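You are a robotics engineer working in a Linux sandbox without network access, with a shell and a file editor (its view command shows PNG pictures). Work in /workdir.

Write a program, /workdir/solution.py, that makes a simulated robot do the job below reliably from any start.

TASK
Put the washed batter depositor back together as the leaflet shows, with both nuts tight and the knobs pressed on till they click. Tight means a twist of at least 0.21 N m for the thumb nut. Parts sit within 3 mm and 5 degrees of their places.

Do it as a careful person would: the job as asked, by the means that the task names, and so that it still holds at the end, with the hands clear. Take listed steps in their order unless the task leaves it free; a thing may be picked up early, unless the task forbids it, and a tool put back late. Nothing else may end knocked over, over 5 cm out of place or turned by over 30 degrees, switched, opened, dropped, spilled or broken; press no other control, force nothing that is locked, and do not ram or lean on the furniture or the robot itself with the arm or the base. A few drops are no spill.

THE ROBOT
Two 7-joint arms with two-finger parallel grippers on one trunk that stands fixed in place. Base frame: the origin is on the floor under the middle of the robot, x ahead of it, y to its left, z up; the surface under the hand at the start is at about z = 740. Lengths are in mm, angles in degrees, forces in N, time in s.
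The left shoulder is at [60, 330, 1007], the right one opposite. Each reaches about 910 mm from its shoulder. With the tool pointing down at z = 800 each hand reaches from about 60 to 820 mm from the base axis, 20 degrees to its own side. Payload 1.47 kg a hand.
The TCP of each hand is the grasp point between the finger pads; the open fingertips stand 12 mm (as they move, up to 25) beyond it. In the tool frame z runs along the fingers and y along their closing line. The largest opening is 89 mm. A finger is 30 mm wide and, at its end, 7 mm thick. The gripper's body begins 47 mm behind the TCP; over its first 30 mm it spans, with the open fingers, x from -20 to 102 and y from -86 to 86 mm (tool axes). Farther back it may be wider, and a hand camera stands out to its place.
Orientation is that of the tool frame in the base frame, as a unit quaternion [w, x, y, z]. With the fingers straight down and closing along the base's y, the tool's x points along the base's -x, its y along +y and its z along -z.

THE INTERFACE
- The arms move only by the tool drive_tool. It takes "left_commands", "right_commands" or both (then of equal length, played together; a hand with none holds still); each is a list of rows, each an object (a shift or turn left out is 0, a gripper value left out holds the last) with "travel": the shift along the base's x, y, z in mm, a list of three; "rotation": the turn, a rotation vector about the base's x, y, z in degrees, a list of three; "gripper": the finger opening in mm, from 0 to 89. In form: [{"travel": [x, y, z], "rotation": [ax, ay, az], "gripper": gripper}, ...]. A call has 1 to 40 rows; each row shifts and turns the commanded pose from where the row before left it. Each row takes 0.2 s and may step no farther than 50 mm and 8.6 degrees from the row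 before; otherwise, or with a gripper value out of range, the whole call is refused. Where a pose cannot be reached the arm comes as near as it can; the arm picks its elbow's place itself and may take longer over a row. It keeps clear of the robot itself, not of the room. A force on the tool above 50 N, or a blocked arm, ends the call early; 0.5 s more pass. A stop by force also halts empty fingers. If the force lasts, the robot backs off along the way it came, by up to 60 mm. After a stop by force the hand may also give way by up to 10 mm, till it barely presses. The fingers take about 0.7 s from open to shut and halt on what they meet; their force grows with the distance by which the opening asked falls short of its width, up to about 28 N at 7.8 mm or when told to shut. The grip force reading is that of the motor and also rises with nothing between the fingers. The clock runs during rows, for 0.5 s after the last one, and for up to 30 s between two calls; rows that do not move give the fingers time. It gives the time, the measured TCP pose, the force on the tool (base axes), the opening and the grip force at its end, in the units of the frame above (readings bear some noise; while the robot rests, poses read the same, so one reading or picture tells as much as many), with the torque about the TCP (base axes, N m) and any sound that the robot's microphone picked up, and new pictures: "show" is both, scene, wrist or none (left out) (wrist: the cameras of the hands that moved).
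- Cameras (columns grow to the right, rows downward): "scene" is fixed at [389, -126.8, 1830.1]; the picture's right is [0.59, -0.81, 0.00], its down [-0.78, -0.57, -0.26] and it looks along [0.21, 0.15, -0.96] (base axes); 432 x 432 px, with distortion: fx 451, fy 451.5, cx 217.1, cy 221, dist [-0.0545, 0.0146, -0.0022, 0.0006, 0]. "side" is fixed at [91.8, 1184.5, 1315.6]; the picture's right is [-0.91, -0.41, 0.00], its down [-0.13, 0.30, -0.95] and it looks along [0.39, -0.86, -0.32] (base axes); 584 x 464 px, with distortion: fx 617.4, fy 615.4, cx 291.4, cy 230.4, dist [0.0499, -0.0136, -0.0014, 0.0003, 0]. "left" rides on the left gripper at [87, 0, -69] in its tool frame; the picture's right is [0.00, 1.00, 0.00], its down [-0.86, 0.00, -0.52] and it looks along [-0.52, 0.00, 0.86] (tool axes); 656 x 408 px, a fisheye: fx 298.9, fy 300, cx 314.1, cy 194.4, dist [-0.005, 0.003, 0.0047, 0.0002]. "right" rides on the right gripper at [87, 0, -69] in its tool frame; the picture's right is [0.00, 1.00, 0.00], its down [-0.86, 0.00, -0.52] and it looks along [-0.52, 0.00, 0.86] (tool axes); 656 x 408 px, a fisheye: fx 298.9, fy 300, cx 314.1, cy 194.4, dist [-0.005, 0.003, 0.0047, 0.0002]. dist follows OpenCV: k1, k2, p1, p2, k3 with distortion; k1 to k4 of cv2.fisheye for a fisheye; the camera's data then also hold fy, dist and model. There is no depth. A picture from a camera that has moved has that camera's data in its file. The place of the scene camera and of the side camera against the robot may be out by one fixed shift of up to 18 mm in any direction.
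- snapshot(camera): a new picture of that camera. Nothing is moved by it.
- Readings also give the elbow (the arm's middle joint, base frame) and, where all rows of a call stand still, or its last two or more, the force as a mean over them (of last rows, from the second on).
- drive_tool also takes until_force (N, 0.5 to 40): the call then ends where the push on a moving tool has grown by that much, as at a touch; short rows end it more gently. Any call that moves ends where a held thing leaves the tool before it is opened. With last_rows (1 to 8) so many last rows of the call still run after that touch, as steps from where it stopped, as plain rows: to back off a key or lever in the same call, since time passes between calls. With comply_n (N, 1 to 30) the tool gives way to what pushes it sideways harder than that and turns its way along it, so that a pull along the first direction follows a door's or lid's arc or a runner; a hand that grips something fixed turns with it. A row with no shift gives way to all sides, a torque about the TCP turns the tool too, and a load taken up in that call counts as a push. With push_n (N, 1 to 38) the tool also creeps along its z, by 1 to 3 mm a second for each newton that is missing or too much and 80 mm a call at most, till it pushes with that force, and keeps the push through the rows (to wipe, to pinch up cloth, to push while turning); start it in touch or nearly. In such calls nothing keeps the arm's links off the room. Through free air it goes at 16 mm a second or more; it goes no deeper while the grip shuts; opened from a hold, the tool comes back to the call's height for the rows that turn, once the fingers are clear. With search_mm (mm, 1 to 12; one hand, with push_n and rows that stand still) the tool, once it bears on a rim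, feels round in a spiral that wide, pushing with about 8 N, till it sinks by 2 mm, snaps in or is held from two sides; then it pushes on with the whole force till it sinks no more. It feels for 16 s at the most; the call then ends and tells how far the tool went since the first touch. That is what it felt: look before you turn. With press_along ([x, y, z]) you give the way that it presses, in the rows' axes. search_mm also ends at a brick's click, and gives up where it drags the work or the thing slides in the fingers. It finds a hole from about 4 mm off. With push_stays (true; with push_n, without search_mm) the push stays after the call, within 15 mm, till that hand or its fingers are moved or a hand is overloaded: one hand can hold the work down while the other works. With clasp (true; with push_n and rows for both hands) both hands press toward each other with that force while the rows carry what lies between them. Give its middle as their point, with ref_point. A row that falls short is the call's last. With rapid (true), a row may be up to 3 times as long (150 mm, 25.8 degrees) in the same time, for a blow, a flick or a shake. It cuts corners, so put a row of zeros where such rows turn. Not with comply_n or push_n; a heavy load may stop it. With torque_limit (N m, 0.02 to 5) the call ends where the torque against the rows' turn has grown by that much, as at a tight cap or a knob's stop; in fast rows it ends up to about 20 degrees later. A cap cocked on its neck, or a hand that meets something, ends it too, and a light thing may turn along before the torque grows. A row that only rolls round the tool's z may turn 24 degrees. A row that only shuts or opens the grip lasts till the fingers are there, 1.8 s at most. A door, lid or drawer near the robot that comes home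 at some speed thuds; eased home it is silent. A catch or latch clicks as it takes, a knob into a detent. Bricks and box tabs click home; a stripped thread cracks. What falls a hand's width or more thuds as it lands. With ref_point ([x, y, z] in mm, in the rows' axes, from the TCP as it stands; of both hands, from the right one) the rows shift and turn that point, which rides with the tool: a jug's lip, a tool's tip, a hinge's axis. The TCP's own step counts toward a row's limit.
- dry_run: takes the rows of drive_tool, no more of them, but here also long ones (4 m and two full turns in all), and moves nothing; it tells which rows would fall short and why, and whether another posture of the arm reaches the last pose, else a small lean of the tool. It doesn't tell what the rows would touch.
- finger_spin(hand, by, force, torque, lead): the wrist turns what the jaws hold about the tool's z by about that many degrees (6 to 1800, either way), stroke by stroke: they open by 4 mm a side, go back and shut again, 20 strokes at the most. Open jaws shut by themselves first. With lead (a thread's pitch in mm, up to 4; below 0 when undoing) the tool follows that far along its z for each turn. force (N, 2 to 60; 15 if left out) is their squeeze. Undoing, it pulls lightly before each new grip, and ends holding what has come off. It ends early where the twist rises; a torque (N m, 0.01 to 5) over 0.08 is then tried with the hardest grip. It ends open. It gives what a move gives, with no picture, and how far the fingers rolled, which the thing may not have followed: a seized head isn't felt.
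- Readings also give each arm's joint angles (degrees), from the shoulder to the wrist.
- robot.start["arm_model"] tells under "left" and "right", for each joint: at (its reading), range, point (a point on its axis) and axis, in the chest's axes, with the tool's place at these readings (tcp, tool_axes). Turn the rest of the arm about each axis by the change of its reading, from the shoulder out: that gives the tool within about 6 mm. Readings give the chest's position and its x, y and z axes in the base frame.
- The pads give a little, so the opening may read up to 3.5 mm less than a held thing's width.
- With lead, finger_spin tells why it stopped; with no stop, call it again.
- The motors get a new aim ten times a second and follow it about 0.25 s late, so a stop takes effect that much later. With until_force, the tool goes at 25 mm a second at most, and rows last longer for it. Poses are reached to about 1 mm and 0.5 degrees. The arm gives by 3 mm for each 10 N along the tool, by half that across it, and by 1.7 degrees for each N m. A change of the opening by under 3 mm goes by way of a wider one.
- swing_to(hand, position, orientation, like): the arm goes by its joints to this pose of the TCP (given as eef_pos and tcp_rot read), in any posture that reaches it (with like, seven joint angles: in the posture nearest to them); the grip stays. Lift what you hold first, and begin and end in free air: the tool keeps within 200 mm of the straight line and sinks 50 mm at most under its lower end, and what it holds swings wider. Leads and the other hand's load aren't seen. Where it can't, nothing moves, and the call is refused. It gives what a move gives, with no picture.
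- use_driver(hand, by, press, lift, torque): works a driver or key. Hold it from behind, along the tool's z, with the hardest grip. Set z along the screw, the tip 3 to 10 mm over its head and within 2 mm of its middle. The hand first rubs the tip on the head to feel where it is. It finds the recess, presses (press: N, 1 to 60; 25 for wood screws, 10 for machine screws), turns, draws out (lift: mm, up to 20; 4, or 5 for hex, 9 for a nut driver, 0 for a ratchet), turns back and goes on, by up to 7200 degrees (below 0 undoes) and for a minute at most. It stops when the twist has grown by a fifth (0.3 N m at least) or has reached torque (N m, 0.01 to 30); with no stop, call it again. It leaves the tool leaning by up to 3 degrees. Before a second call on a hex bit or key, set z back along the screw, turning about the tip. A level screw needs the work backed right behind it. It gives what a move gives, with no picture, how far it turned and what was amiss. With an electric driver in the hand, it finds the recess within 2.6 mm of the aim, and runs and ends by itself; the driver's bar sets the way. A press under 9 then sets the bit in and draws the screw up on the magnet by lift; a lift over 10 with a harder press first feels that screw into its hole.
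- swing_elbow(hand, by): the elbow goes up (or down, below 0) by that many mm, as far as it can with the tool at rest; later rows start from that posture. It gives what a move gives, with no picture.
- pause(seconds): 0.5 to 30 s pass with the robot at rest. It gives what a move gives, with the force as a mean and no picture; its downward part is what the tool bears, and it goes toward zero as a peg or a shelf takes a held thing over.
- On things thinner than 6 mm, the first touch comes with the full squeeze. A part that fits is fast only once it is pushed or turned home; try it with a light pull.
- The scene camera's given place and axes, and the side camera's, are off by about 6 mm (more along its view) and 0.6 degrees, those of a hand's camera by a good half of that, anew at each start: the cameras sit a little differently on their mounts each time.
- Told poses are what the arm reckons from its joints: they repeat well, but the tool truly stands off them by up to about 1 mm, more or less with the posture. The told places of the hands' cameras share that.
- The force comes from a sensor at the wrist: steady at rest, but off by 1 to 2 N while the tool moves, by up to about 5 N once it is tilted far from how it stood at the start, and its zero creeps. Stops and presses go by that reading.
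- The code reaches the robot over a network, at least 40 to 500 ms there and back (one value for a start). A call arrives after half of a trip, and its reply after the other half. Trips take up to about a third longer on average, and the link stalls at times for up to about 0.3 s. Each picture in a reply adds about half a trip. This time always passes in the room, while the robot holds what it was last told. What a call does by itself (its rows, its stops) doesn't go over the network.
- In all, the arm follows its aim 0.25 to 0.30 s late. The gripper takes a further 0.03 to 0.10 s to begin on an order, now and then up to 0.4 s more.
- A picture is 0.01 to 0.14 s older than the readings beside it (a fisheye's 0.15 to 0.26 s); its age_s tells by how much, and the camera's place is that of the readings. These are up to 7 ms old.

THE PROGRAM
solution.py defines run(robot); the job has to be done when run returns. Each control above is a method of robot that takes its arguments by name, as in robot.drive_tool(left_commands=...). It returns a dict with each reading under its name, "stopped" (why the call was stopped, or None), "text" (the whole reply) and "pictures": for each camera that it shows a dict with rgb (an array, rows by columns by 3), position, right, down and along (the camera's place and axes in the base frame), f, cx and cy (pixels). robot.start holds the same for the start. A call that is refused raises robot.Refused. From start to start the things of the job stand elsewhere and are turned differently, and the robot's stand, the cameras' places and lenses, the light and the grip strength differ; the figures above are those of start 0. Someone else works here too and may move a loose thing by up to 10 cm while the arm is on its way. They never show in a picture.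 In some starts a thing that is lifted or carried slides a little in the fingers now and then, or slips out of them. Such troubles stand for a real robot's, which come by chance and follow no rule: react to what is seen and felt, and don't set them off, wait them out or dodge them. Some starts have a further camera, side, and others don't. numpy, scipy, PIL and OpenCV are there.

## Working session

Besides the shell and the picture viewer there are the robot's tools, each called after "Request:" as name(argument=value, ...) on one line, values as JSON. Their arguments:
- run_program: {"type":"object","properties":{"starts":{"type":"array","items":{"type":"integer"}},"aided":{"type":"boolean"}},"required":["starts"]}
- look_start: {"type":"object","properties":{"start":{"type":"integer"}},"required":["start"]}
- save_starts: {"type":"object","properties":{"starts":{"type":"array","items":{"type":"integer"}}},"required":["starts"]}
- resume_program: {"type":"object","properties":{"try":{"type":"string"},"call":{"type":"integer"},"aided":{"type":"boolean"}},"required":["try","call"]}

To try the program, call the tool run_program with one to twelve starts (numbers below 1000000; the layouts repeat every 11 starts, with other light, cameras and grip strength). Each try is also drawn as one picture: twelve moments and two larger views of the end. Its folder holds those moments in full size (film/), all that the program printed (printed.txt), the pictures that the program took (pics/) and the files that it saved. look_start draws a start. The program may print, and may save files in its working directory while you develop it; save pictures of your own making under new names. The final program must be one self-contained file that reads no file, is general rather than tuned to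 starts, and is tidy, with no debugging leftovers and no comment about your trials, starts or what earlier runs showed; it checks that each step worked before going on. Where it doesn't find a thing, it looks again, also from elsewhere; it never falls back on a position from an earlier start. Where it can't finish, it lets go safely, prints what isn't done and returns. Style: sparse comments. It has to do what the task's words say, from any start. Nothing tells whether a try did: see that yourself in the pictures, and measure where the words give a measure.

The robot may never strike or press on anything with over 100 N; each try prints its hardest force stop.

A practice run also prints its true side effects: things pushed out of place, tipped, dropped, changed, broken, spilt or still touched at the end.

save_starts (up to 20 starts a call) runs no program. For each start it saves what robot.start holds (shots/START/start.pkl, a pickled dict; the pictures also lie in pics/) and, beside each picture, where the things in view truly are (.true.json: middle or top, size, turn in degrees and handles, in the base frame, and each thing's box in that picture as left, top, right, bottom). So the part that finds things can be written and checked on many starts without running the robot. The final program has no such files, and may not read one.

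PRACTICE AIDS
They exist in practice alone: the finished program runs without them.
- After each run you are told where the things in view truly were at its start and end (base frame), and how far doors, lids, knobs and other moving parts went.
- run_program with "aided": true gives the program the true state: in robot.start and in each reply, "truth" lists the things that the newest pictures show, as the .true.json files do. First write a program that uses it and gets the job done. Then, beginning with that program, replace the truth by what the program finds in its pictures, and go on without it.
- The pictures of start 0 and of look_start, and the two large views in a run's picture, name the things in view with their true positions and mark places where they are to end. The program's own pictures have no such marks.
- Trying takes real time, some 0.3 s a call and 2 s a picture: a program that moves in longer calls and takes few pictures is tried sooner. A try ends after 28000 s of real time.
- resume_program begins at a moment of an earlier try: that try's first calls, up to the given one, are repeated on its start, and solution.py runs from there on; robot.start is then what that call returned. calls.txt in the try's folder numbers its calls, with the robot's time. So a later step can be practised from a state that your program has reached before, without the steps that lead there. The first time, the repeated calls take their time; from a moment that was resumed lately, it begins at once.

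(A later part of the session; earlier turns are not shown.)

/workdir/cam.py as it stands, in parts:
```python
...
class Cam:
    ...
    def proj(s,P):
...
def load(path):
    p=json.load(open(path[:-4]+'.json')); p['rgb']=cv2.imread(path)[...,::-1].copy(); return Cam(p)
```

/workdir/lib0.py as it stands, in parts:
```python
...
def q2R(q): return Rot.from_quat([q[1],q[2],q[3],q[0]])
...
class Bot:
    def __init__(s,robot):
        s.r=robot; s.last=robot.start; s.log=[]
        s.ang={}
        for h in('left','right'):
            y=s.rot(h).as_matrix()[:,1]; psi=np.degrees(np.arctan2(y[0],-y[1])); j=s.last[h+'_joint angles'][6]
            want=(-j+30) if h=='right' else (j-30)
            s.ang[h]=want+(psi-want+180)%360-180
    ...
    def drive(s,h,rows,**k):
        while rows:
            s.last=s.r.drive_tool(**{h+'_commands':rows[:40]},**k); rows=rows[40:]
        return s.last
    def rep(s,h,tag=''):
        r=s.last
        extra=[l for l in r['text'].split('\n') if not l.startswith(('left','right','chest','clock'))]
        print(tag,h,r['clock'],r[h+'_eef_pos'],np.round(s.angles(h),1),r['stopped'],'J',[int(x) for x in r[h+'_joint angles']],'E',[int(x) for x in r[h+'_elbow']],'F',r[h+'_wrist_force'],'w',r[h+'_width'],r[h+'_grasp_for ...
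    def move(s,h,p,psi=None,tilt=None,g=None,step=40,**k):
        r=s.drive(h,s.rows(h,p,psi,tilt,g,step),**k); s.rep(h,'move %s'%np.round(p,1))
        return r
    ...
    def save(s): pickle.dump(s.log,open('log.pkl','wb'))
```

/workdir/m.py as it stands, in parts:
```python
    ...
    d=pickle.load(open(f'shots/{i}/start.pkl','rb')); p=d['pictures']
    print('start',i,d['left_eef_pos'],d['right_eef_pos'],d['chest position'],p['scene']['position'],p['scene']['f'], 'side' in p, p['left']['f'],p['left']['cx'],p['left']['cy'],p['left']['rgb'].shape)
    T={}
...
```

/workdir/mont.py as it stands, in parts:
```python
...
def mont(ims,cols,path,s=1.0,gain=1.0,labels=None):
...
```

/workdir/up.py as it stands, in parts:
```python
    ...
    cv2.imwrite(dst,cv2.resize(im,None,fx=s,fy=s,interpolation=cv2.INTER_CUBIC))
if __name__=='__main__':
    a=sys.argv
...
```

Request:
run_program(starts=[1,3,7,0], aided=true)

```text
start 1: the program ran to its end; ended at 51 s after 42 calls; force stops 0; side effects: none; picture: runs/006_start1/film.png
truly, at the start (base frame, mm): nozzle middle [736.0, 509.0, 762.0], turned -55.0 degrees; seal ring middle [422.0, 70.0, 743.0], turned -41.0 degrees; barrel middle [808.0, 253.0, 772.0], turned -72.0 degrees; piston middle [514.0, 345.0, 792.0], turned -22.0 degrees; nozzle middle [557.0, 172.0, 762.0], turned -91.0 degrees; seal ring middle [614.0, 169.0, 743.0], turned 118.0 degrees; barrel middle [595.0, 559.0, 772.0], turned 148.0 degrees; piston middle [601.0, 452.0, 792.0], turned 102.0 degrees; nozzle middle [572.0, 243.0, 762.0], turned 39.0 degrees; seal ring middle [576.0, 288.0, 743.0], turned -164.0 degrees; barrel middle [449.0, 294.0, 772.0], turned 9.0 degrees; piston middle [445.0, 500.0, 792.0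], turned -28.0 degrees; clamp plate middle [678.0, -142.0, 760.0], turned 0.0 degrees; push bar middle [660.0, -212.0, 760.0], turned 6.0 degrees; knob middle [593.0, 104.0, 750.0], turned -117.0 degrees; knob middle [542.0, -7.0, 750.0], turned -172.0 degrees
truly, at the end (base frame, mm): nozzle middle [736.0, 509.0, 762.0], turned -55.0 degrees; seal ring middle [422.0, 70.0, 743.0], turned -41.0 degrees; barrel middle [808.0, 253.0, 772.0], turned -72.0 degrees; piston middle [514.0, 345.0, 792.0], turned -22.0 degrees; nozzle middle [557.0, 172.0, 762.0], turned -91.0 degrees; seal ring middle [614.0, 169.0, 743.0], turned 118.0 degrees; barrel middle [595.0, 559.0, 772.0], turned 148.0 degrees; piston middle [601.0, 452.0, 792.0], turned 102.0 degrees; nozzle middle [572.0, 243.0, 762.0], turned 39.0 degrees; seal ring middle [576.0, 288.0, 743.0], turned -164.0 degrees; barrel middle [449.0, 294.0, 772.0], turned 9.0 degrees; piston middle [445.0, 500.0, 792.0], turned -28.0 degrees; clamp plate middle [678.0, -142.0, 760.0], turned 0.0 degrees; push bar middle [660.0, -212.0, 760.0], turned 6.0 degrees; knob middle [593.0, 104.0, 750.0], turned -117.0 degrees; knob middle [542.0, -7.0, 750.0], turned -172.0 degrees
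 F [0.3, 0.3, 0.3] w 88.8 0.2 []
move [620.  10. 950.] right 18.0 [621.1, 9.3, 949.7] [-80.3   0.4] None J [50, 44, -34, 62, 23, 79, 100] E [231, -166, 1186] F [0.6, 0.0, 0.2] w 88.8 0.1 []
move [640. -60. 930.] right 21.0 [639.5, -59.4, 929.6] [ 0.3 19.8] None J [52, 25, -28, 99, 3, 40, 24] E [183, -213, 1252] F [0.3, 0.7, 0.2] w 88.8 0.2 []
move [ 470. -130.  940.] right 23.6 [469.8, -129.7, 940.3] [19.6  0. ] None J [51, -1, -24, 122, 0, 58, 6] E [104, -311, 1301] F [0.1, 0.2, 0.3] w 88.8 0.0 []
grip 60 right 24.8 [469.9, -129.6, 940.2] [19.6  0. ] None J [51, -1, -24, 122, 0, 58, 6] E [104, -311, 1301] F [0.1, 0.1, 0.3] w 60.0 0.0 []
grip 30 right 26.0 [469.9, -129.6, 940.2] [19.6  0. ] None J [51, -1, -24, 122, 0, 58, 6] E [104, -311, 1301] F [0.1, 0.0, 0.2] w 30.0 0.1 []
move [ 520. -208. 1050.] right 27.6 [519.8, -208.6, 1050.4] [20.1  0. ] None J [44, 0, -29, 104, 0, 76, -5] E [108, -320, 1301] F [0.5, 0.4, 0.3] w 88.8 0.1 []
move [ 520.  182. 1000.] left 32.0 [519.6, 182.0, 1001.8] [-1.499e+02 -1.000e-01] None J [34, 1, -16, 109, 0, 69, -132] E [116, 310, 1299] F [0.0, 0.2, 0.0] w 88.8 0.1 []
move [560. 162. 980.] left 35.2 [559.9, 160.9, 979.4] [-100.1    9.8] None J [31, 10, -18, 103, 14, 66, -92] E [154, 291, 1287] F [-0.1, 0.1, 0.2] w 88.8 0.0 []
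move [620. 162. 980.] left 37.6 [619.6, 162.4, 980.3] [-44.9  30.2] None J [36, 6, -24, 116, 33, 35, -55] E [139, 298, 1292] F [-0.6, -0.1, 0.1] w 88.8 0.0 []
move [630. 122. 960.] left 39.7 [629.7, 121.6, 960.4] [ 0.1 31. ] None J [57, 12, -37, 117, -10, 24, 31] E [142, 258, 1284] F [-0.8, -0.4, 0.2] w 88.8 0.2 []
move [640. 142. 950.] left 41.5 [640.4, 142.0, 948.6] [29.9 10.2] None J [50, 27, -37, 91, 10, 59, 42] E [193, 218, 1248] F [0.2, -0.2, 0.0] w 88.8 0.1 []
move [620. 142. 950.] left 43.7 [619.8, 142.3, 950.7] [79.7 -0.1] None J [50, 29, -41, 87, 20, 70, 85] E [201, 213, 1241] F [0.1, 0.3, 0.2] w 88.8 0.0 []
move [640. 212. 930.] left 46.8 [639.8, 212.1, 929.9] [ 0.3 20. ] None J [44, 15, -33, 113, 6, 33, 8] E [166, 267, 1277] F [0.0, 0.2, 0.2] w 88.8 0.1 []
move [470. 282. 940.] left 48.6 [469.6, 280.6, 939.4] [-20.    0.2] None J [44, -11, -35, 131, -8, 57, -6] E [70, 362, 1303] F [-0.2, 0.0, 0.1] w 88.8 0.0 []
grip 60 left 49.8 [470.0, 281.9, 939.4] [-20.  -0.] None J [44, -11, -35, 131, -7, 57, -6] E [70, 362, 1303] F [0.1, 0.0, -0.1] w 60.0 0.2 []
grip 30 left 51.0 [470.0, 281.9, 939.4] [-20.  -0.] None J [44, -11, -35, 131, -7, 57, -6] E [70, 362, 1303] F [0.1, 0.2, 0.1] w 30.0 0.1 []

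start 3: the program ran to its end; ended at 56 s after 42 calls; force stops 0; side effects: none; picture: runs/006_start3/film.png
truly, at the start (base frame, mm): nozzle middle [578.0, -95.0, 768.0], turned 97.0 degrees; seal ring middle [513.0, -103.0, 743.0], turned 115.0 degrees; barrel middle [683.0, 338.0, 772.0], turned 109.0 degrees; piston middle [417.0, -39.0, 792.0], turned -129.0 degrees; nozzle middle [795.0, 53.0, 762.0], turned -32.0 degrees; seal ring middle [508.0, -405.0, 743.0], turned 140.0 degrees; barrel middle [620.0, 202.0, 772.0], turned 176.0 degrees; piston middle [402.0, 183.0, 792.0], turned 89.0 degrees; nozzle middle [747.0, 218.0, 762.0], turned 160.0 degrees; seal ring middle [593.0, -101.0, 743.0], turned 180.0 degrees; barrel middle [475.0, 115.0, 772.0], turned 138.0 degrees; piston middle [860.0, 248.0, 792.0], turned 113.0 degrees; clamp plate middle [678.0, -392.0, 760.0], turned 0.0 degrees; push bar middle [654.0, -462.0, 760.0], turned 7.0 degrees; knob middle [568.0, 13.0, 750.0], turned -173.0 degrees; knob middle [588.0, -316.0, 750.0], turned -19.0 degrees
truly, at the end (base frame, mm): nozzle middle [578.0, -95.0, 768.0], turned 97.0 degrees; seal ring middle [513.0, -103.0, 743.0], turned 115.0 degrees; barrel middle [683.0, 338.0, 772.0], turned 109.0 degrees; piston middle [417.0, -39.0, 792.0], turned -129.0 degrees; nozzle middle [795.0, 53.0, 762.0], turned -32.0 degrees; seal ring middle [508.0, -405.0, 743.0], turned 140.0 degrees; barrel middle [620.0, 202.0, 772.0], turned 176.0 degrees; piston middle [402.0, 183.0, 792.0], turned 89.0 degrees; nozzle middle [747.0, 218.0, 762.0], turned 160.0 degrees; seal ring middle [593.0, -101.0, 743.0], turned 180.0 degrees; barrel middle [475.0, 115.0, 772.0],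 turned 138.0 degrees; piston middle [860.0, 248.0, 792.0], turned 113.0 degrees; clamp plate middle [678.0, -392.0, 760.0], turned 0.0 degrees; push bar middle [654.0, -462.0, 760.0], turned 7.0 degrees; knob middle [568.0, 13.0, 750.0], turned -173.0 degrees; knob middle [588.0, -316.0, 750.0], turned -19.0 degrees
.0 []
move [ 620. -148.  950.] right 19.6 [619.5, -147.8, 950.8] [-80.   -0.3] None J [64, 41, -66, 86, 38, 77, 75] E [193, -161, 1213] F [0.3, 0.1, -0.1] w 88.8 0.0 []
move [ 640. -218.  930.] right 22.9 [640.5, -218.9, 929.8] [-0.2 20.1] None J [66, 23, -59, 113, 26, 36, -5] E [158, -217, 1263] F [0.7, -0.3, -0.4] w 88.8 0.1 []
move [ 470. -288.  940.] right 25.7 [470.7, -286.8, 940.4] [19.9 -0.2] None J [72, -20, -62, 130, -20, 61, 2] E [81, -417, 1290] F [0.1, -0.1, 0.1] w 88.8 0.1 []
grip 60 right 28.1 [470.7, -286.9, 940.3] [19.9 -0.2] None J [72, -19, -62, 130, -20, 61, 2] E [81, -417, 1290] F [0.2, -0.2, 0.1] w 60.0 0.0 []
grip 30 right 29.6 [470.7, -287.0, 939.2] [19.9 -0.2] None J [72, -19, -62, 130, -20, 60, 2] E [81, -417, 1291] F [0.2, -0.1, 0.1] w 30.0 0.0 []
move [ 520. -458. 1050.] right 31.9 [519.1, -458.2, 1051.1] [19.9  0. ] None J [78, -18, -83, 102, -19, 80, -20] E [94, -428, 1286] F [0.2, 0.2, 0.2] w 88.8 0.0 []
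move [ 520.   30. 1000.] left 35.6 [520.5, 29.9, 1000.3] [-1.497e+02 -1.000e-01] None J [47, 15, -16, 93, 4, 72, -119] E [155, 248, 1277] F [-0.3, 0.5, 0.2] w 88.8 0.2 []
move [560.  10. 980.] left 38.0 [559.4, 10.1, 979.6] [-100.2    9.9] None J [47, 22, -22, 88, 19, 69, -80] E [180, 228, 1259] F [-0.5, 0.3, 0.3] w 88.8 0.1 []
move [620.  10. 980.] left 40.7 [619.8, 10.8, 979.8] [-44.9  29.9] None J [54, 17, -29, 105, 30, 33, -38] E [156, 236, 1271] F [-0.5, -0.1, 0.8] w 88.8 0.1 []
move [630. -30. 960.] left 43.0 [629.5, -30.4, 960.3] [-0.  31.3] None J [80, 35, -53, 96, 15, 34, 28] E [135, 144, 1228] F [-0.5, -0.5, 0.0] w 88.8 0.0 []
move [640. -10. 950.] left 45.2 [640.3, -10.6, 949.2] [29.9  9.8] None J [59, 48, -47, 63, 26, 74, 49] E [214, 140, 1176] F [-0.1, 0.1, -0.1] w 88.8 0.0 []
move [620. -10. 950.] left 47.5 [619.7, -9.5, 951.1] [80.2 -0.3] None J [59, 49, -52, 62, 37, 83, 94] E [221, 142, 1173] F [-0.2, 0.0, 0.2] w 88.8 0.1 []
move [640.  60. 930.] left 50.8 [640.4, 59.8, 929.7] [-0.3 20.4] None J [67, 31, -48, 99, 19, 41, 14] E [164, 177, 1239] F [-0.2, -0.4, 0.4] w 88.8 0.0 []
move [470. 130. 940.] left 52.7 [469.1, 129.3, 939.8] [-20.    0.1] None J [75, -1, -49, 122, 0, 58, 6] E [104, 313, 1300] F [-0.3, -0.2, 0.1] w 88.8 0.1 []
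grip 60 left 54.3 [469.5, 129.8, 939.8] [-19.8  -0.2] None J [75, -1, -49, 122, 0, 58, 6] E [105, 312, 1300] F [-0.2, 0.0, 0.0] w 60.0 0.0 []
grip 30 left 55.7 [469.5, 129.8, 939.8] [-19.8  -0.2] None J [75, -1, -49, 122, 0, 58, 6] E [105, 312, 1301] F [-0.4, 0.2, -0.1] w 30.0 0.1 []

start 7: the program ran to its end; ended at 50 s after 42 calls; force stops 0; side effects: none; picture: runs/006_start7/film.png
truly, at the start (base frame, mm): nozzle middle [454.0, 30.0, 762.0], turned 110.0 degrees; seal ring middle [541.0, -89.0, 743.0], turned 19.0 degrees; barrel middle [520.0, 174.0, 772.0], turned 133.0 degrees; piston middle [564.0, 540.0, 792.0], turned 38.0 degrees; nozzle middle [599.0, 431.0, 762.0], turned 138.0 degrees; seal ring middle [584.0, 56.0, 743.0], turned 72.0 degrees; barrel middle [387.0, 133.0, 772.0], turned 26.0 degrees; piston middle [782.0, 203.0, 792.0], turned 133.0 degrees; nozzle middle [740.0, 74.0, 762.0], turned 152.0 degrees; seal ring middle [438.0, -134.0, 743.0], turned -40.0 degrees; barrel middle [754.0, 396.0, 772.0], turned -92.0 degrees; piston middle [692.0, 368.0, 792.0], turned 172.0 degrees; clamp plate middle [678.0, -192.0, 760.0], turned 0.0 degrees; push bar middle [677.0, -266.0, 760.0], turned -1.0 degrees; knob middle [791.0, -89.0, 750.0], turned -94.0 degrees; knob middle [470.0, -53.0, 750.0], turned -60.0 degrees
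truly, at the end (base frame, mm): nozzle middle [454.0, 30.0, 762.0], turned 110.0 degrees; seal ring middle [541.0, -89.0, 743.0], turned 19.0 degrees; barrel middle [520.0, 174.0, 772.0], turned 133.0 degrees; piston middle [564.0, 540.0, 792.0], turned 38.0 degrees; nozzle middle [599.0, 431.0, 762.0], turned 138.0 degrees; seal ring middle [584.0, 56.0, 743.0], turned 72.0 degrees; barrel middle [387.0, 133.0, 772.0], turned 26.0 degrees; piston middle [782.0, 203.0, 792.0], turned 133.0 degrees; nozzle middle [740.0, 74.0, 762.0], turned 152.0 degrees; seal ring middle [438.0, -134.0, 743.0], turned -40.0 degrees; barrel middle [754.0, 396.0, 772.0], turned -92.0 degrees; piston middle [692.0, 368.0, 792.0], turned 172.0 degrees; clamp plate middle [678.0, -192.0, 760.0], turned 0.0 degrees; push bar middle [677.0, -266.0, 760.0], turned -1.0 degrees; knob middle [791.0, -89.0, 750.0], turned -94.0 degrees; knob middle [470.0, -53.0, 750.0], turned -60.0 degrees
0.0, -0.7, 0.0] w 88.8 0.1 []
move [620.  10. 950.] right 17.6 [620.4, 9.9, 949.6] [-80.3  -0.1] None J [59, 51, -54, 61, 39, 85, 94] E [222, -139, 1167] F [0.3, -0.4, -0.3] w 88.8 0.1 []
move [640. -60. 930.] right 20.8 [640.0, -61.1, 930.3] [-0.1 20. ] None J [71, 33, -52, 99, 25, 42, 11] E [160, -166, 1233] F [0.1, 0.4, 0.3] w 88.8 0.1 []
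move [ 470. -130.  940.] right 22.6 [469.9, -130.1, 939.0] [20.1  0.3] None J [84, -2, -57, 123, -2, 57, 7] E [106, -317, 1301] F [0.2, 0.1, 0.3] w 88.8 0.0 []
grip 60 right 23.8 [470.4, -130.2, 939.3] [20.   0.1] None J [84, -1, -57, 122, -1, 58, 7] E [106, -315, 1301] F [0.8, -0.6, 0.0] w 59.9 0.0 []
grip 30 right 25.3 [470.4, -130.2, 939.3] [20.   0.1] None J [84, -1, -57, 122, -1, 58, 7] E [106, -315, 1301] F [0.5, -0.6, 0.1] w 30.0 0.0 []
move [ 520. -258. 1050.] right 27.2 [519.5, -258.5, 1050.4] [20.1  0. ] None J [79, -7, -67, 106, -7, 76, -5] E [104, -357, 1300] F [0.0, -0.1, 0.7] w 88.8 0.0 []
move [ 520.  132. 1000.] left 30.9 [519.1, 131.4, 999.1] [-149.9   -0.3] None J [50, 5, -28, 106, 2, 69, -128] E [126, 288, 1293] F [-0.3, 0.2, -0.3] w 88.8 0.1 []
move [560. 112. 980.] left 33.1 [560.6, 112.2, 980.9] [-99.7  10.4] None J [50, 14, -35, 99, 20, 67, -90] E [157, 258, 1278] F [-0.2, 0.1, 0.4] w 88.8 0.0 []
move [620. 112. 980.] left 35.5 [619.3, 112.3, 980.9] [-45.  30.] None J [53, 10, -36, 113, 35, 35, -51] E [142, 273, 1287] F [-0.4, 0.2, 0.1] w 88.8 0.1 []
move [630.  72. 960.] left 37.7 [630.0, 71.1, 959.1] [-0.2 31.1] None J [82, 25, -59, 111, 14, 27, 18] E [126, 186, 1259] F [-0.2, 0.0, -0.1] w 88.8 0.1 []
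move [640.  92. 950.] left 39.5 [639.9, 92.2, 949.1] [30.1  9.5] None J [64, 39, -55, 84, 27, 66, 38] E [189, 160, 1214] F [0.1, -0.3, -0.2] w 88.8 0.1 []
move [620.  92. 950.] left 41.8 [620.2, 92.3, 950.6] [80.2  0.2] None J [63, 43, -60, 79, 37, 78, 82] E [199, 155, 1204] F [0.3, 0.3, 0.2] w 88.8 0.0 []
move [640. 162. 930.] left 44.8 [639.9, 161.7, 930.0] [-0.6 20.2] None J [65, 24, -53, 110, 22, 37, 2] E [159, 212, 1262] F [-0.2, -0.2, -0.3] w 88.8 0.0 []
move [470. 232. 940.] left 46.6 [470.2, 232.8, 940.2] [-19.7   0.1] None J [74, -14, -57, 129, -14, 59, 5] E [90, 386, 1298] F [0.1, 0.1, 0.1] w 88.8 0.1 []
grip 60 left 48.1 [470.6, 232.6, 940.2] [-19.6  -0.2] None J [74, -13, -58, 129, -14, 59, 5] E [91, 384, 1297] F [0.3, 0.0, -0.1] w 59.9 0.1 []
grip 30 left 49.5 [470.7, 232.6, 940.2] [-19.6  -0.2] None J [74, -13, -58, 129, -14, 59, 5] E [91, 384, 1297] F [0.1, 0.2, -0.2] w 30.0 0.1 []

start 0: the program ran to its end; ended at 50 s after 42 calls; force stops 0; side effects: none; picture: runs/006_start0/film.png
truly, at the start (base frame, mm): nozzle middle [584.0, -50.0, 757.0], turned 10.0 degrees; seal ring middle [436.0, 208.0, 743.0], turned -164.0 degrees; barrel middle [502.0, 320.0, 772.0], turned 96.0 degrees; piston middle [505.0, 390.0, 792.0], turned -132.0 degrees; nozzle middle [537.0, 155.0, 762.0], turned 76.0 degrees; seal ring middle [446.0, -207.0, 743.0], turned 72.0 degrees; barrel middle [655.0, 441.0, 772.0], turned 47.0 degrees; piston middle [612.0, 361.0, 792.0], turned 122.0 degrees; nozzle middle [598.0, 49.0, 762.0], turned 139.0 degrees; seal ring middle [589.0, -5.0, 743.0], turned 10.0 degrees; barrel middle [736.0, 363.0, 772.0], turned -138.0 degrees; piston middle [770.0, 143.0, 792.0], turned 53.0 degrees; clamp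 plate middle [678.0, -242.0, 760.0], turned 0.0 degrees; push bar middle [680.0, -315.0, 760.0], turned 6.0 degrees; knob middle [504.0, -138.0, 750.0], turned 168.0 degrees; knob middle [469.0, 96.0, 750.0], turned -28.0 degrees
truly, at the end (base frame, mm): nozzle middle [584.0, -50.0, 757.0], turned 10.0 degrees; seal ring middle [436.0, 208.0, 743.0], turned -164.0 degrees; barrel middle [502.0, 320.0, 772.0], turned 96.0 degrees; piston middle [505.0, 390.0, 792.0], turned -132.0 degrees; nozzle middle [537.0, 155.0, 762.0], turned 76.0 degrees; seal ring middle [446.0, -207.0, 743.0], turned 72.0 degrees; barrel middle [655.0, 441.0, 772.0], turned 47.0 degrees; piston middle [612.0, 361.0, 792.0], turned 122.0 degrees; nozzle middle [598.0, 49.0, 762.0], turned 139.0 degrees; seal ring middle [589.0, -5.0, 743.0], turned 10.0 degrees; barrel middle [736.0, 363.0, 772.0], turned -138.0 degrees; piston middle [770.0, 143.0, 792.0], turned 53.0 degrees; clamp plate middle [678.0, -242.0, 760.0], turned 0.0 degrees; push bar middle [680.0, -315.0, 760.0], turned 6.0 degrees; knob middle [504.0, -138.0, 750.0], turned 168.0 degrees; knob middle [469.0, 96.0, 750.0], turned -28.0 degrees
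 -0.3, 0.1] w 88.8 0.1 []
move [620.   2. 950.] right 17.4 [620.3, 2.1, 950.2] [-80.2  -0.2] None J [61, 52, -60, 62, 44, 86, 91] E [217, -132, 1162] F [0.1, -0.3, -0.2] w 88.8 0.1 []
move [640. -68. 930.] right 20.5 [640.2, -68.3, 930.6] [-0. 20.] None J [75, 36, -59, 99, 32, 44, 6] E [153, -150, 1225] F [0.1, -0.4, -0.2] w 88.8 0.0 []
move [ 470. -138.  940.] right 22.3 [469.6, -136.1, 939.2] [19.9  0.4] None J [105, -8, -78, 123, -9, 58, 12] E [119, -349, 1298] F [0.1, 0.3, 0.2] w 88.8 0.1 []
grip 60 right 23.7 [470.0, -137.3, 940.1] [19.9  0.1] None J [105, -8, -78, 123, -9, 58, 12] E [117, -348, 1297] F [0.0, 0.0, -0.1] w 60.1 0.0 []
grip 30 right 24.9 [470.0, -137.3, 940.1] [19.9  0.1] None J [105, -8, -78, 123, -9, 58, 12] E [117, -348, 1297] F [-0.1, -0.1, -0.2] w 30.0 0.1 []
move [ 520. -308. 1050.] right 26.8 [519.8, -307.2, 1049.7] [19.9  0. ] None J [89, -21, -74, 106, -21, 80, 0] E [109, -427, 1284] F [-0.1, 0.3, 0.3] w 88.8 0.0 []
move [ 520.   82. 1000.] left 31.3 [520.7, 82.8, 999.7] [-149.7   -0. ] None J [41, 9, -14, 100, 2, 70, -123] E [142, 274, 1287] F [0.0, -0.3, 0.0] w 88.8 0.2 []
move [560.  62. 980.] left 33.4 [560.7, 63.1, 980.7] [-100.1   10. ] None J [42, 17, -21, 94, 17, 67, -84] E [170, 253, 1272] F [0.1, 0.1, 0.4] w 88.8 0.0 []
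move [620.  62. 980.] left 36.6 [619.7, 61.0, 979.1] [-45.   29.9] None J [46, 12, -23, 110, 29, 32, -42] E [153, 263, 1281] F [0.5, -0.4, 0.0] w 88.8 0.0 []
move [630.  22. 960.] left 38.6 [629.3, 21.8, 960.3] [ 0.  31.1] None J [75, 26, -48, 105, 5, 29, 30] E [138, 184, 1254] F [0.4, -0.5, 0.2] w 88.8 0.1 []
move [640.  42. 950.] left 40.4 [638.9, 40.9, 949.2] [30.1  9.9] None J [59, 39, -43, 76, 19, 67, 47] E [202, 164, 1208] F [-0.2, -0.3, -0.1] w 88.8 0.0 []
move [620.  42. 950.] left 42.5 [621.5, 43.1, 950.0] [80.  -0.1] None J [58, 42, -49, 73, 31, 78, 90] E [209, 160, 1201] F [0.1, -0.3, 0.1] w 88.8 0.0 []
move [640. 112. 930.] left 45.5 [639.6, 111.5, 930.1] [-0.2 20.4] None J [60, 24, -42, 106, 13, 37, 14] E [166, 212, 1259] F [-0.1, -0.3, -0.1] w 88.8 0.0 []
move [470. 182. 940.] left 47.3 [470.0, 183.2, 939.8] [-20.    0.2] None J [63, -6, -42, 126, -5, 57, 4] E [94, 341, 1302] F [0.1, 0.0, -0.1] w 88.8 0.0 []
grip 60 left 48.4 [470.4, 183.2, 940.2] [-20.    0.1] None J [63, -6, -42, 126, -5, 58, 3] E [94, 340, 1302] F [0.0, -0.1, 0.2] w 60.1 0.1 []
grip 30 left 49.8 [470.4, 183.2, 940.2] [-20.    0.1] None J [63, -6, -42, 126, -5, 58, 3] E [94, 340, 1302] F [-0.1, -0.1, 0.0] w 30.0 0.0 []
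```

```bash
cd /workdir; cat > ba.py <<'E'
from cam import *
from scipy.optimize import least_squares
from scipy.spatial.transform import Rotation as Rot
import copy
def fixed(c,fx):
    d=copy.copy(c); d.pos=c.pos+fx[:3]@c.R; d.R=Rot.from_rotvec(fx[3:6],degrees=True).as_matrix()@c.R
    if len(fx)>6: d.f=c.f*(1+fx[6]/100); d.c=c.c+fx[7:9]
    return d
def edges(img,uv,n,reach):
    s=np.arange(-reach-1,reach+1.01,.5); t=np.stack([-n[:,1],n[:,0]],1)
    prof=0
    for k in(-1,0,1):
        q=(uv[:,None]+k*t[:,None]+s[None,:,None]*n[:,None]).astype(np.float32)
        prof=prof+cv2.remap(img,q[...,0],q[...,1],cv2.INTER_CUBIC,borderMode=cv2.BORDER_REPLICATE)/3
    prof=prof.reshape(len(uv),len(s),-1)
    g=np.linalg.norm(prof[:,2:]-prof[:,:-2],axis=2); s=s[1:-1]
    w=g*np.exp(-.5*(s/(reach*1.0))**2); w[:,1:-1]*=(g[:,1:-1]>=g[:,2:])&(g[:,1:-1]>=g[:,:-2])
    i=np.argmax(w[:,1:-1],1)+1; r=np.arange(len(uv))
    a,b,c=g[r,i-1],g[r,i],g[r,i+1]
    off=s[i]+.5*np.clip(.5*(a-c)/np.minimum(a-2*b+c,-1e-6),-1,1)
    return off,b*(w[r,i]>0)
names='LB WB ZB LS WS ZS TS RH PH SU SV SZ SR'.split()
D0=np.array([150,45,6,138,30,66,8,16,62,142,37,7,4.])
def model(D,cam_local):
    LB,WB,ZB,LS,WS,ZS,TS,RH,PH,SU,SV,SZ,SR=D
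    P=[];T=[];K=[]
    def box(L,W,z0,z1,k,L0,W0):
        for sg in(-1,1):
            z=z0 if cam_local[0]*sg>W0 else z1
            u=np.linspace(-.95,.95,40)*L; P.append(np.c_[u*0+sg*W,u,u*0+z]); T.append(np.tile([0,1.,0],(40,1))); K.append(np.full(40,k))
            z=z0 if cam_local[1]*sg>L0 else z1
            u=np.linspace(-.85,.85,16)*W; P.append(np.c_[u,u*0+sg*L,u*0+z]); T.append(np.tile([1.,0,0],(16,1))); K.append(np.full(16,k))
    box(LB,WB,0,ZB,0,150,45); box(LS,WS,ZS-TS,ZS,1,138,30)
    def circ(x,y,z,r,n,k):
        a=np.arange(n)*2*np.pi/n; P.append(np.c_[x+r*np.cos(a),y+r*np.sin(a),a*0+z]); T.append(np.c_[-np.sin(a),np.cos(a),a*0]); K.append(np.full(n,k))
    for j in(-1,0,1): circ(0,j*PH,ZS,RH,32,2)
    for a in(-1,1):
        for b in(-1,1): circ(a*SV,b*SU,SZ,SR,12,3)
    return np.vstack(P),np.vstack(T),np.concatenate(K)
def place(fr):
    R=Rot.from_euler('z',fr[3],degrees=True).as_matrix(); return R,np.array(fr[:3])
def visible(P,K,cl):
    ok=np.ones(len(P),bool)
    for z in(58,66):
        q=P+(cl-P)*((z-P[:,2])/(cl[2]-P[:,2]))[:,None]
        ok&=~((abs(q[:,0])<33)&(abs(q[:,1])<141)&((K==0)|(K==3)))
    for z in np.arange(0,150,6.):
        q=P+(cl-P)*((z-P[:,2])/(cl[2]-P[:,2]))[:,None]
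        ok&=~((np.hypot(q[:,0],abs(q[:,1])-122)<12)&(z>P[:,2]))
    return ok
def hand_mask(uv):
    return (uv[:,0]>20)&(uv[:,0]<610)&(uv[:,1]>5)&(uv[:,1]<370)&~((uv[:,1]>235)&(abs(uv[:,0]-314)>85))
def fit(sets,frs,D=D0,freeD=True,intr=False,reaches=(10,6,4,3,2,2)):
    nf=9 if intr else 6
    x=np.concatenate([D]+[np.r_[f,np.zeros(nf)] for f in frs]); nd=len(D); m=4+nf
    for reach in reaches:
        obs=[]
        for i,cs in enumerate(sets):
            p=x[nd+i*m:nd+i*m+m]; R,t=place(p[:4])
            for j,c0 in enumerate(cs):
                c=fixed(c0,p[4:]); cl=(c.pos-t)@R
                P,T,K=model(x[:nd],cl); uv=c.proj(P@R.T+t); tn=c.proj((P+.1*T)@R.T+t)-uv; tn/=np.linalg.norm(tn,axis=1)[:,None]
                n=np.c_[-tn[:,1],tn[:,0]]; off,g=edges(c0.img,uv,n,reach)
                ok=visible(P,K,cl)&hand_mask(uv)&(g>5)
                if reach>4: ok&=K!=3
                obs.append((i,c0,cl,ok,(uv+off[:,None]*n)[ok],n[ok],K[ok]))
        def res(x,parts=False):
            out=[]
            for i,c0,cl,ok,q,n,K in obs:
                p=x[nd+i*m:nd+i*m+m]; R,t=place(p[:4]); c=fixed(c0,p[4:])
                out.append(((c.proj(model(x[:nd],cl)[0][ok]@R.T+t)-q)*n).sum(1))
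            if parts: return out
            out.append((x[:nd]-D)*(.05 if freeD and reach<=4 else 50))
            out.append((x[nd+2::m]-740)*.3)
            return np.concatenate(out)
        x=least_squares(res,x,loss='cauchy',f_scale=max(.4,reach/5),max_nfev=8).x
    return x[:nd],x[nd:].reshape(-1,m),obs,res(x,True)
def loadset(run,h):
    L=pickle.load(open(run+'/log.pkl','rb')); cs=[]
    for c,p,r,t in L:
        if c==h:
            k=Cam(p); k.img=cv2.GaussianBlur(p['rgb'].astype(np.float32),(0,0),.7); k.r=r; cs.append(k)
    return cs
if __name__=='__main__':
    np.set_printoptions(precision=2,suppress=True,linewidth=160)
    for s,yc in((1,122),(3,-128),(7,72),(0,22)):
        for h in('right','left'):
            cs=loadset(f'runs/006_start{s}',h)[:7]
            D,p,obs,r=fit([cs],[[678,yc,740,0]])
            print(s,h,p[0],'mad',np.array([np.median(abs(a)) for a in r])); print('     ',D)
E
python3 ba.py
```

```text
1 right [678.21 123.19 741.51   0.36  -2.44  -1.18   1.09   0.26  -0.44   0.22] mad [0.17 0.32 0.87 0.32 0.28 0.22 0.34]
      [151.55  44.96   3.37 139.84  30.47  61.52   0.94  15.61  62.66 143.83  36.34   3.45   3.7 ]
1 left [677.54 120.96 748.9   -0.23   2.99   1.91  -0.94   0.19   0.26  -0.07] mad [0.13 0.11 0.26 0.16 0.18 0.16 0.26]
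      [150.12  45.06  -0.18 138.31  30.21  58.49  -0.4   15.43  61.96 141.95  35.85   1.15   3.56]
3 right [ 676.06 -129.29  748.16    0.34   -0.26    2.32   -1.83    0.17    0.07    0.21] mad [0.2  0.19 0.37 0.19 0.24 0.22 0.36]
      [150.03  44.69  -0.8  137.08  29.97  59.41   0.01  15.27  61.48 141.28  35.67   1.71   3.56]
3 left [ 676.92 -129.99  745.59    0.04   -1.32    0.88   -2.08   -0.2    -0.09    0.1 ] mad [0.25 0.16 0.42 0.12 0.24 0.3  0.3 ]
      [149.96  44.98   1.55 138.4   30.32  58.97  -0.36  15.46  62.16 142.16  35.92   2.03   3.78]
7 right [676.98  68.4  751.63  -0.23  -0.33   0.28   5.49   0.29  -0.07  -0.6 ] mad [0.19 0.28 1.09 0.23 0.36 0.49 0.26]
      [148.14  44.32   1.94 136.36  29.7   59.35   1.02  15.18  61.18 140.14  35.76   2.52   3.39]
7 left [677.33  72.67 749.6    0.26  -0.35  -1.92   8.75  -0.27   0.25   0.1 ] mad [0.69 0.3  0.23 0.2  0.28 0.18 0.24]
      [147.98  44.61  -0.1  136.96  29.86  57.68  -0.77  15.25  61.44 140.34  35.9    1.77   3.43]
0 right [677.16  19.88 749.4   -0.35   2.58  -0.04  -2.46  -0.07   0.    -0.21] mad [0.16 0.11 0.7  0.27 0.34 0.42 0.29]
      [150.38  45.15  -1.77 137.75  30.12  58.43  -0.26  15.39  61.8  141.52  36.28   2.01   3.54]
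0 left [678.43  20.67 747.09   0.15   2.3   -0.09  -9.01   0.34  -0.47   0.26] mad [0.41 0.25 0.27 0.26 0.34 0.27 0.27]
      [150.96  45.55   2.33 140.43  30.69  59.11  -0.91  15.55  62.84 143.24  36.27   2.2    3.33]
```

```bash
cd /workdir; cat > ba2.py <<'E'
from ba import *
from scipy.sparse import lil_matrix
np.set_printoptions(precision=2,suppress=True,linewidth=170)
def tipz(w): return 12+np.sqrt(55**2-(35.465-(88.8-w)/2)**2)-42.04
# camera in the tool frame
def cam_tool(c):
    d=copy.copy(c); d.pos=np.array([87.,0,-69.5]); s,k=0.5173,0.8558
    d.R=np.array([[0,1,0],[-k,0,-s],[-s,0,k]]); return d
F0=np.array([15,15,0,0,7,15,12,0,20,-47.,0,0])
def finger(F,w):
    XA,XC,DT,DY,TH,X2,TH2,DYB,BX,BZ,DTC,DW=F; z=tipz(w)+DT; y=w/2+DW*(88.8-w)/100
    P=[];T=[];K=[];N=[]
    for sg in(-1,1):
        m=np.array([1,sg,1.])
        for k,(a,b,n,out) in enumerate((([-XA,y+DY,z-33],[-XA,y+DY,z-5],12,[0,-1,0]),([-11,y+DYB,z],[11,y+DYB,z],12,[0,-1,0]),([XC,y+2,z+DTC],[XC,y+5.5,z+DTC],4,[1,0,1]),([XC,y+TH,z-2],[XC,y+TH,z-9],5,[0,1,0]),([X2,y+TH2,z-15],[X2,y+TH2,z-27],7,[0,1,0]))):
            a=np.array(a)*m;b=np.array(b)*m; P.append(np.linspace(a,b,n)); T.append(np.tile((b-a)/np.linalg.norm(b-a),(n,1))); K.append(np.full(n,k)); N.append(np.tile(np.array(out)*m,(n,1)))
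    u=np.linspace(-1,1,14)*min(20,w/2-4); P.append(np.c_[u*0+BX,u,u*0+BZ]); T.append(np.tile([0,1.,0],(14,1))); K.append(np.full(14,5)); N.append(np.tile([0,0,1.],(14,1)))
    return np.vstack(P),np.vstack(T),np.concatenate(K),np.vstack(N)
def fobs(c0,fx,F,w,reach):
    c=fixed(cam_tool(c0),fx); P,T,K,N=finger(F,w); uv=c.proj(P); tn=c.proj(P+.1*T)-uv; tn/=np.linalg.norm(tn,axis=1)[:,None]
    n=np.c_[-tn[:,1],tn[:,0]]; n*=np.sign(((c.proj(P+.1*N)-uv)*n).sum(1))[:,None]
    off,g=edges(c0.img,uv,n,reach); ok=g>8
    return ok,(uv+off[:,None]*n)[ok],n[ok],K[ok]
if __name__=='__main__':
    from mont import *
    cs=loadset('runs/006_start0','right'); c=cs[7]
    r=c.r; from lib0 import q2R
    R=q2R(r['right_tcp_rot']).as_matrix(); print((c.pos-r['right_eef_pos'])@R, c.R@R)
    ims=[]
    for s,h in((0,'right'),(7,'left'),(1,'right')):
        cs=loadset(f'runs/006_start{s}',h)
        for c in (cs[7],cs[9]):
            w=c.r[h+'_width']; uv=cam_tool(c).proj(finger(F0,w)[0])
            im=cv2.convertScaleAbs(cv2.resize(c.rgb[200:,100:540,::-1],None,fx=1.8,fy=1.8,interpolation=cv2.INTER_CUBIC),alpha=1.6)
            for p in uv: cv2.circle(im,tuple(np.int32((p-[100,200]+.5)*1.8)),1,(0,255,255),-1)
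            ims.append(im)
    mont(ims,2,'v/a.png')
E
python3 ba2.py
```

```text
[ 86.35   2.45 -69.79] [[-0.    1.    0.  ]
 [-0.85 -0.   -0.52]
 [-0.52 -0.    0.85]]
```

View /workdir/v/a.png

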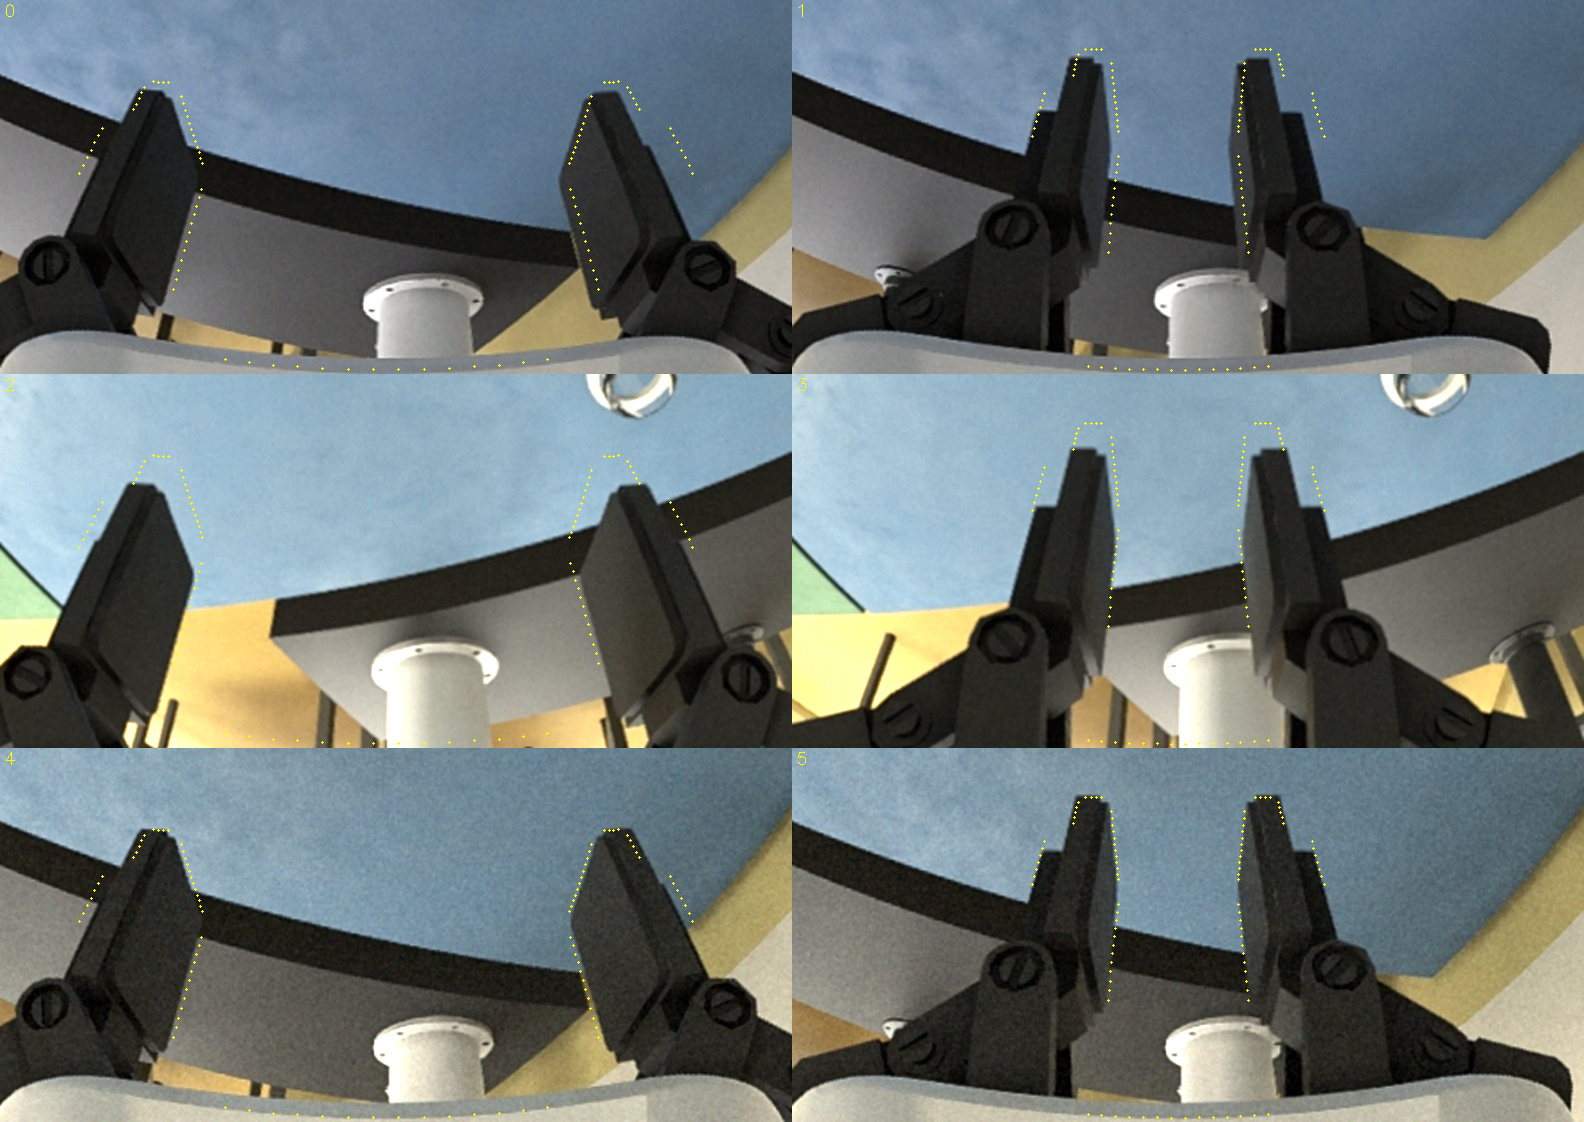

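```bash
cd /workdir; python3 - <<'E'
s=open('lib0.py').read()
s=s.replace("        print(tag,h,","        print(file=s.f,*(tag,h,").replace("r[h+'_grasp_force'],extra)","r[h+'_grasp_force'],extra)); s.f.flush()").replace("s.log=[]","s.log=[]; s.f=open('log.txt','w')")
s+='''
    def shot(s,h,g=None):
        rows=[{'gripper':float(g)}] if g is not None else []
        r=s.drive(h,rows+[{},{},{}],show='wrist'); s.rep(h,'shot')
        s.log.append((h,r['pictures'][h],{k:v for k,v in r.items() if k not in('pictures','text')},None))
'''
open('lib0.py','w').write(s)
E
cat > e1.py <<'E'
def run(robot):
    b=Bot(robot)
    yc=[t for t in robot.start['truth'] if t['name']=='clamp plate'][0]['centre'][1]+264
    b.move('left',[420,480,1050],-30,0)
    for h,s in (('right',1),('left',-1)):
        y=np.clip(yc,-400,30) if s>0 else np.clip(yc,-30,400)
        b.move(h,[520,y-s*60,1000],s*150,0); b.shot(h)
        b.move(h,[560,y-s*40,980],s*100,10); b.shot(h)
        b.move(h,[620,y-s*40,980],s*45,30); b.shot(h)
        b.move(h,[630,y,960],0,31); b.shot(h)
        b.move(h,[640,y-s*20,950],-s*30,10); b.shot(h)
        b.move(h,[620,y-s*20,950],-s*80,0); b.shot(h)
        T=np.array([640,y-s*90,930]); b.move(h,T,0,20); b.shot(h)
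        for i in range(2):
            b.last=robot.pause(seconds=.5); b.rep(h,'pause')
        for i in range(3):
            b.move(h,T,0,20); b.drive(h,[{},{}]); b.rep(h,'still')
        for i in range(4):
            b.drive(h,[{'travel':[.3,0,0]}]); b.rep(h,'+.3x')
        for i in range(4):
            b.drive(h,[{'travel':[-.3,.3,0]}]); b.rep(h,'-.3x +.3y')
        b.move(h,[520,y-s*160,940],s*20,28); b.shot(h)
        for g in (60,30):
            b.shot(h,g)
        if s>0: b.move(h,[540,yc-300,1050],20,0,g=89)
    b.save()
E
cat lib0.py e1.py > solution.py
```

```text
(no output)
```

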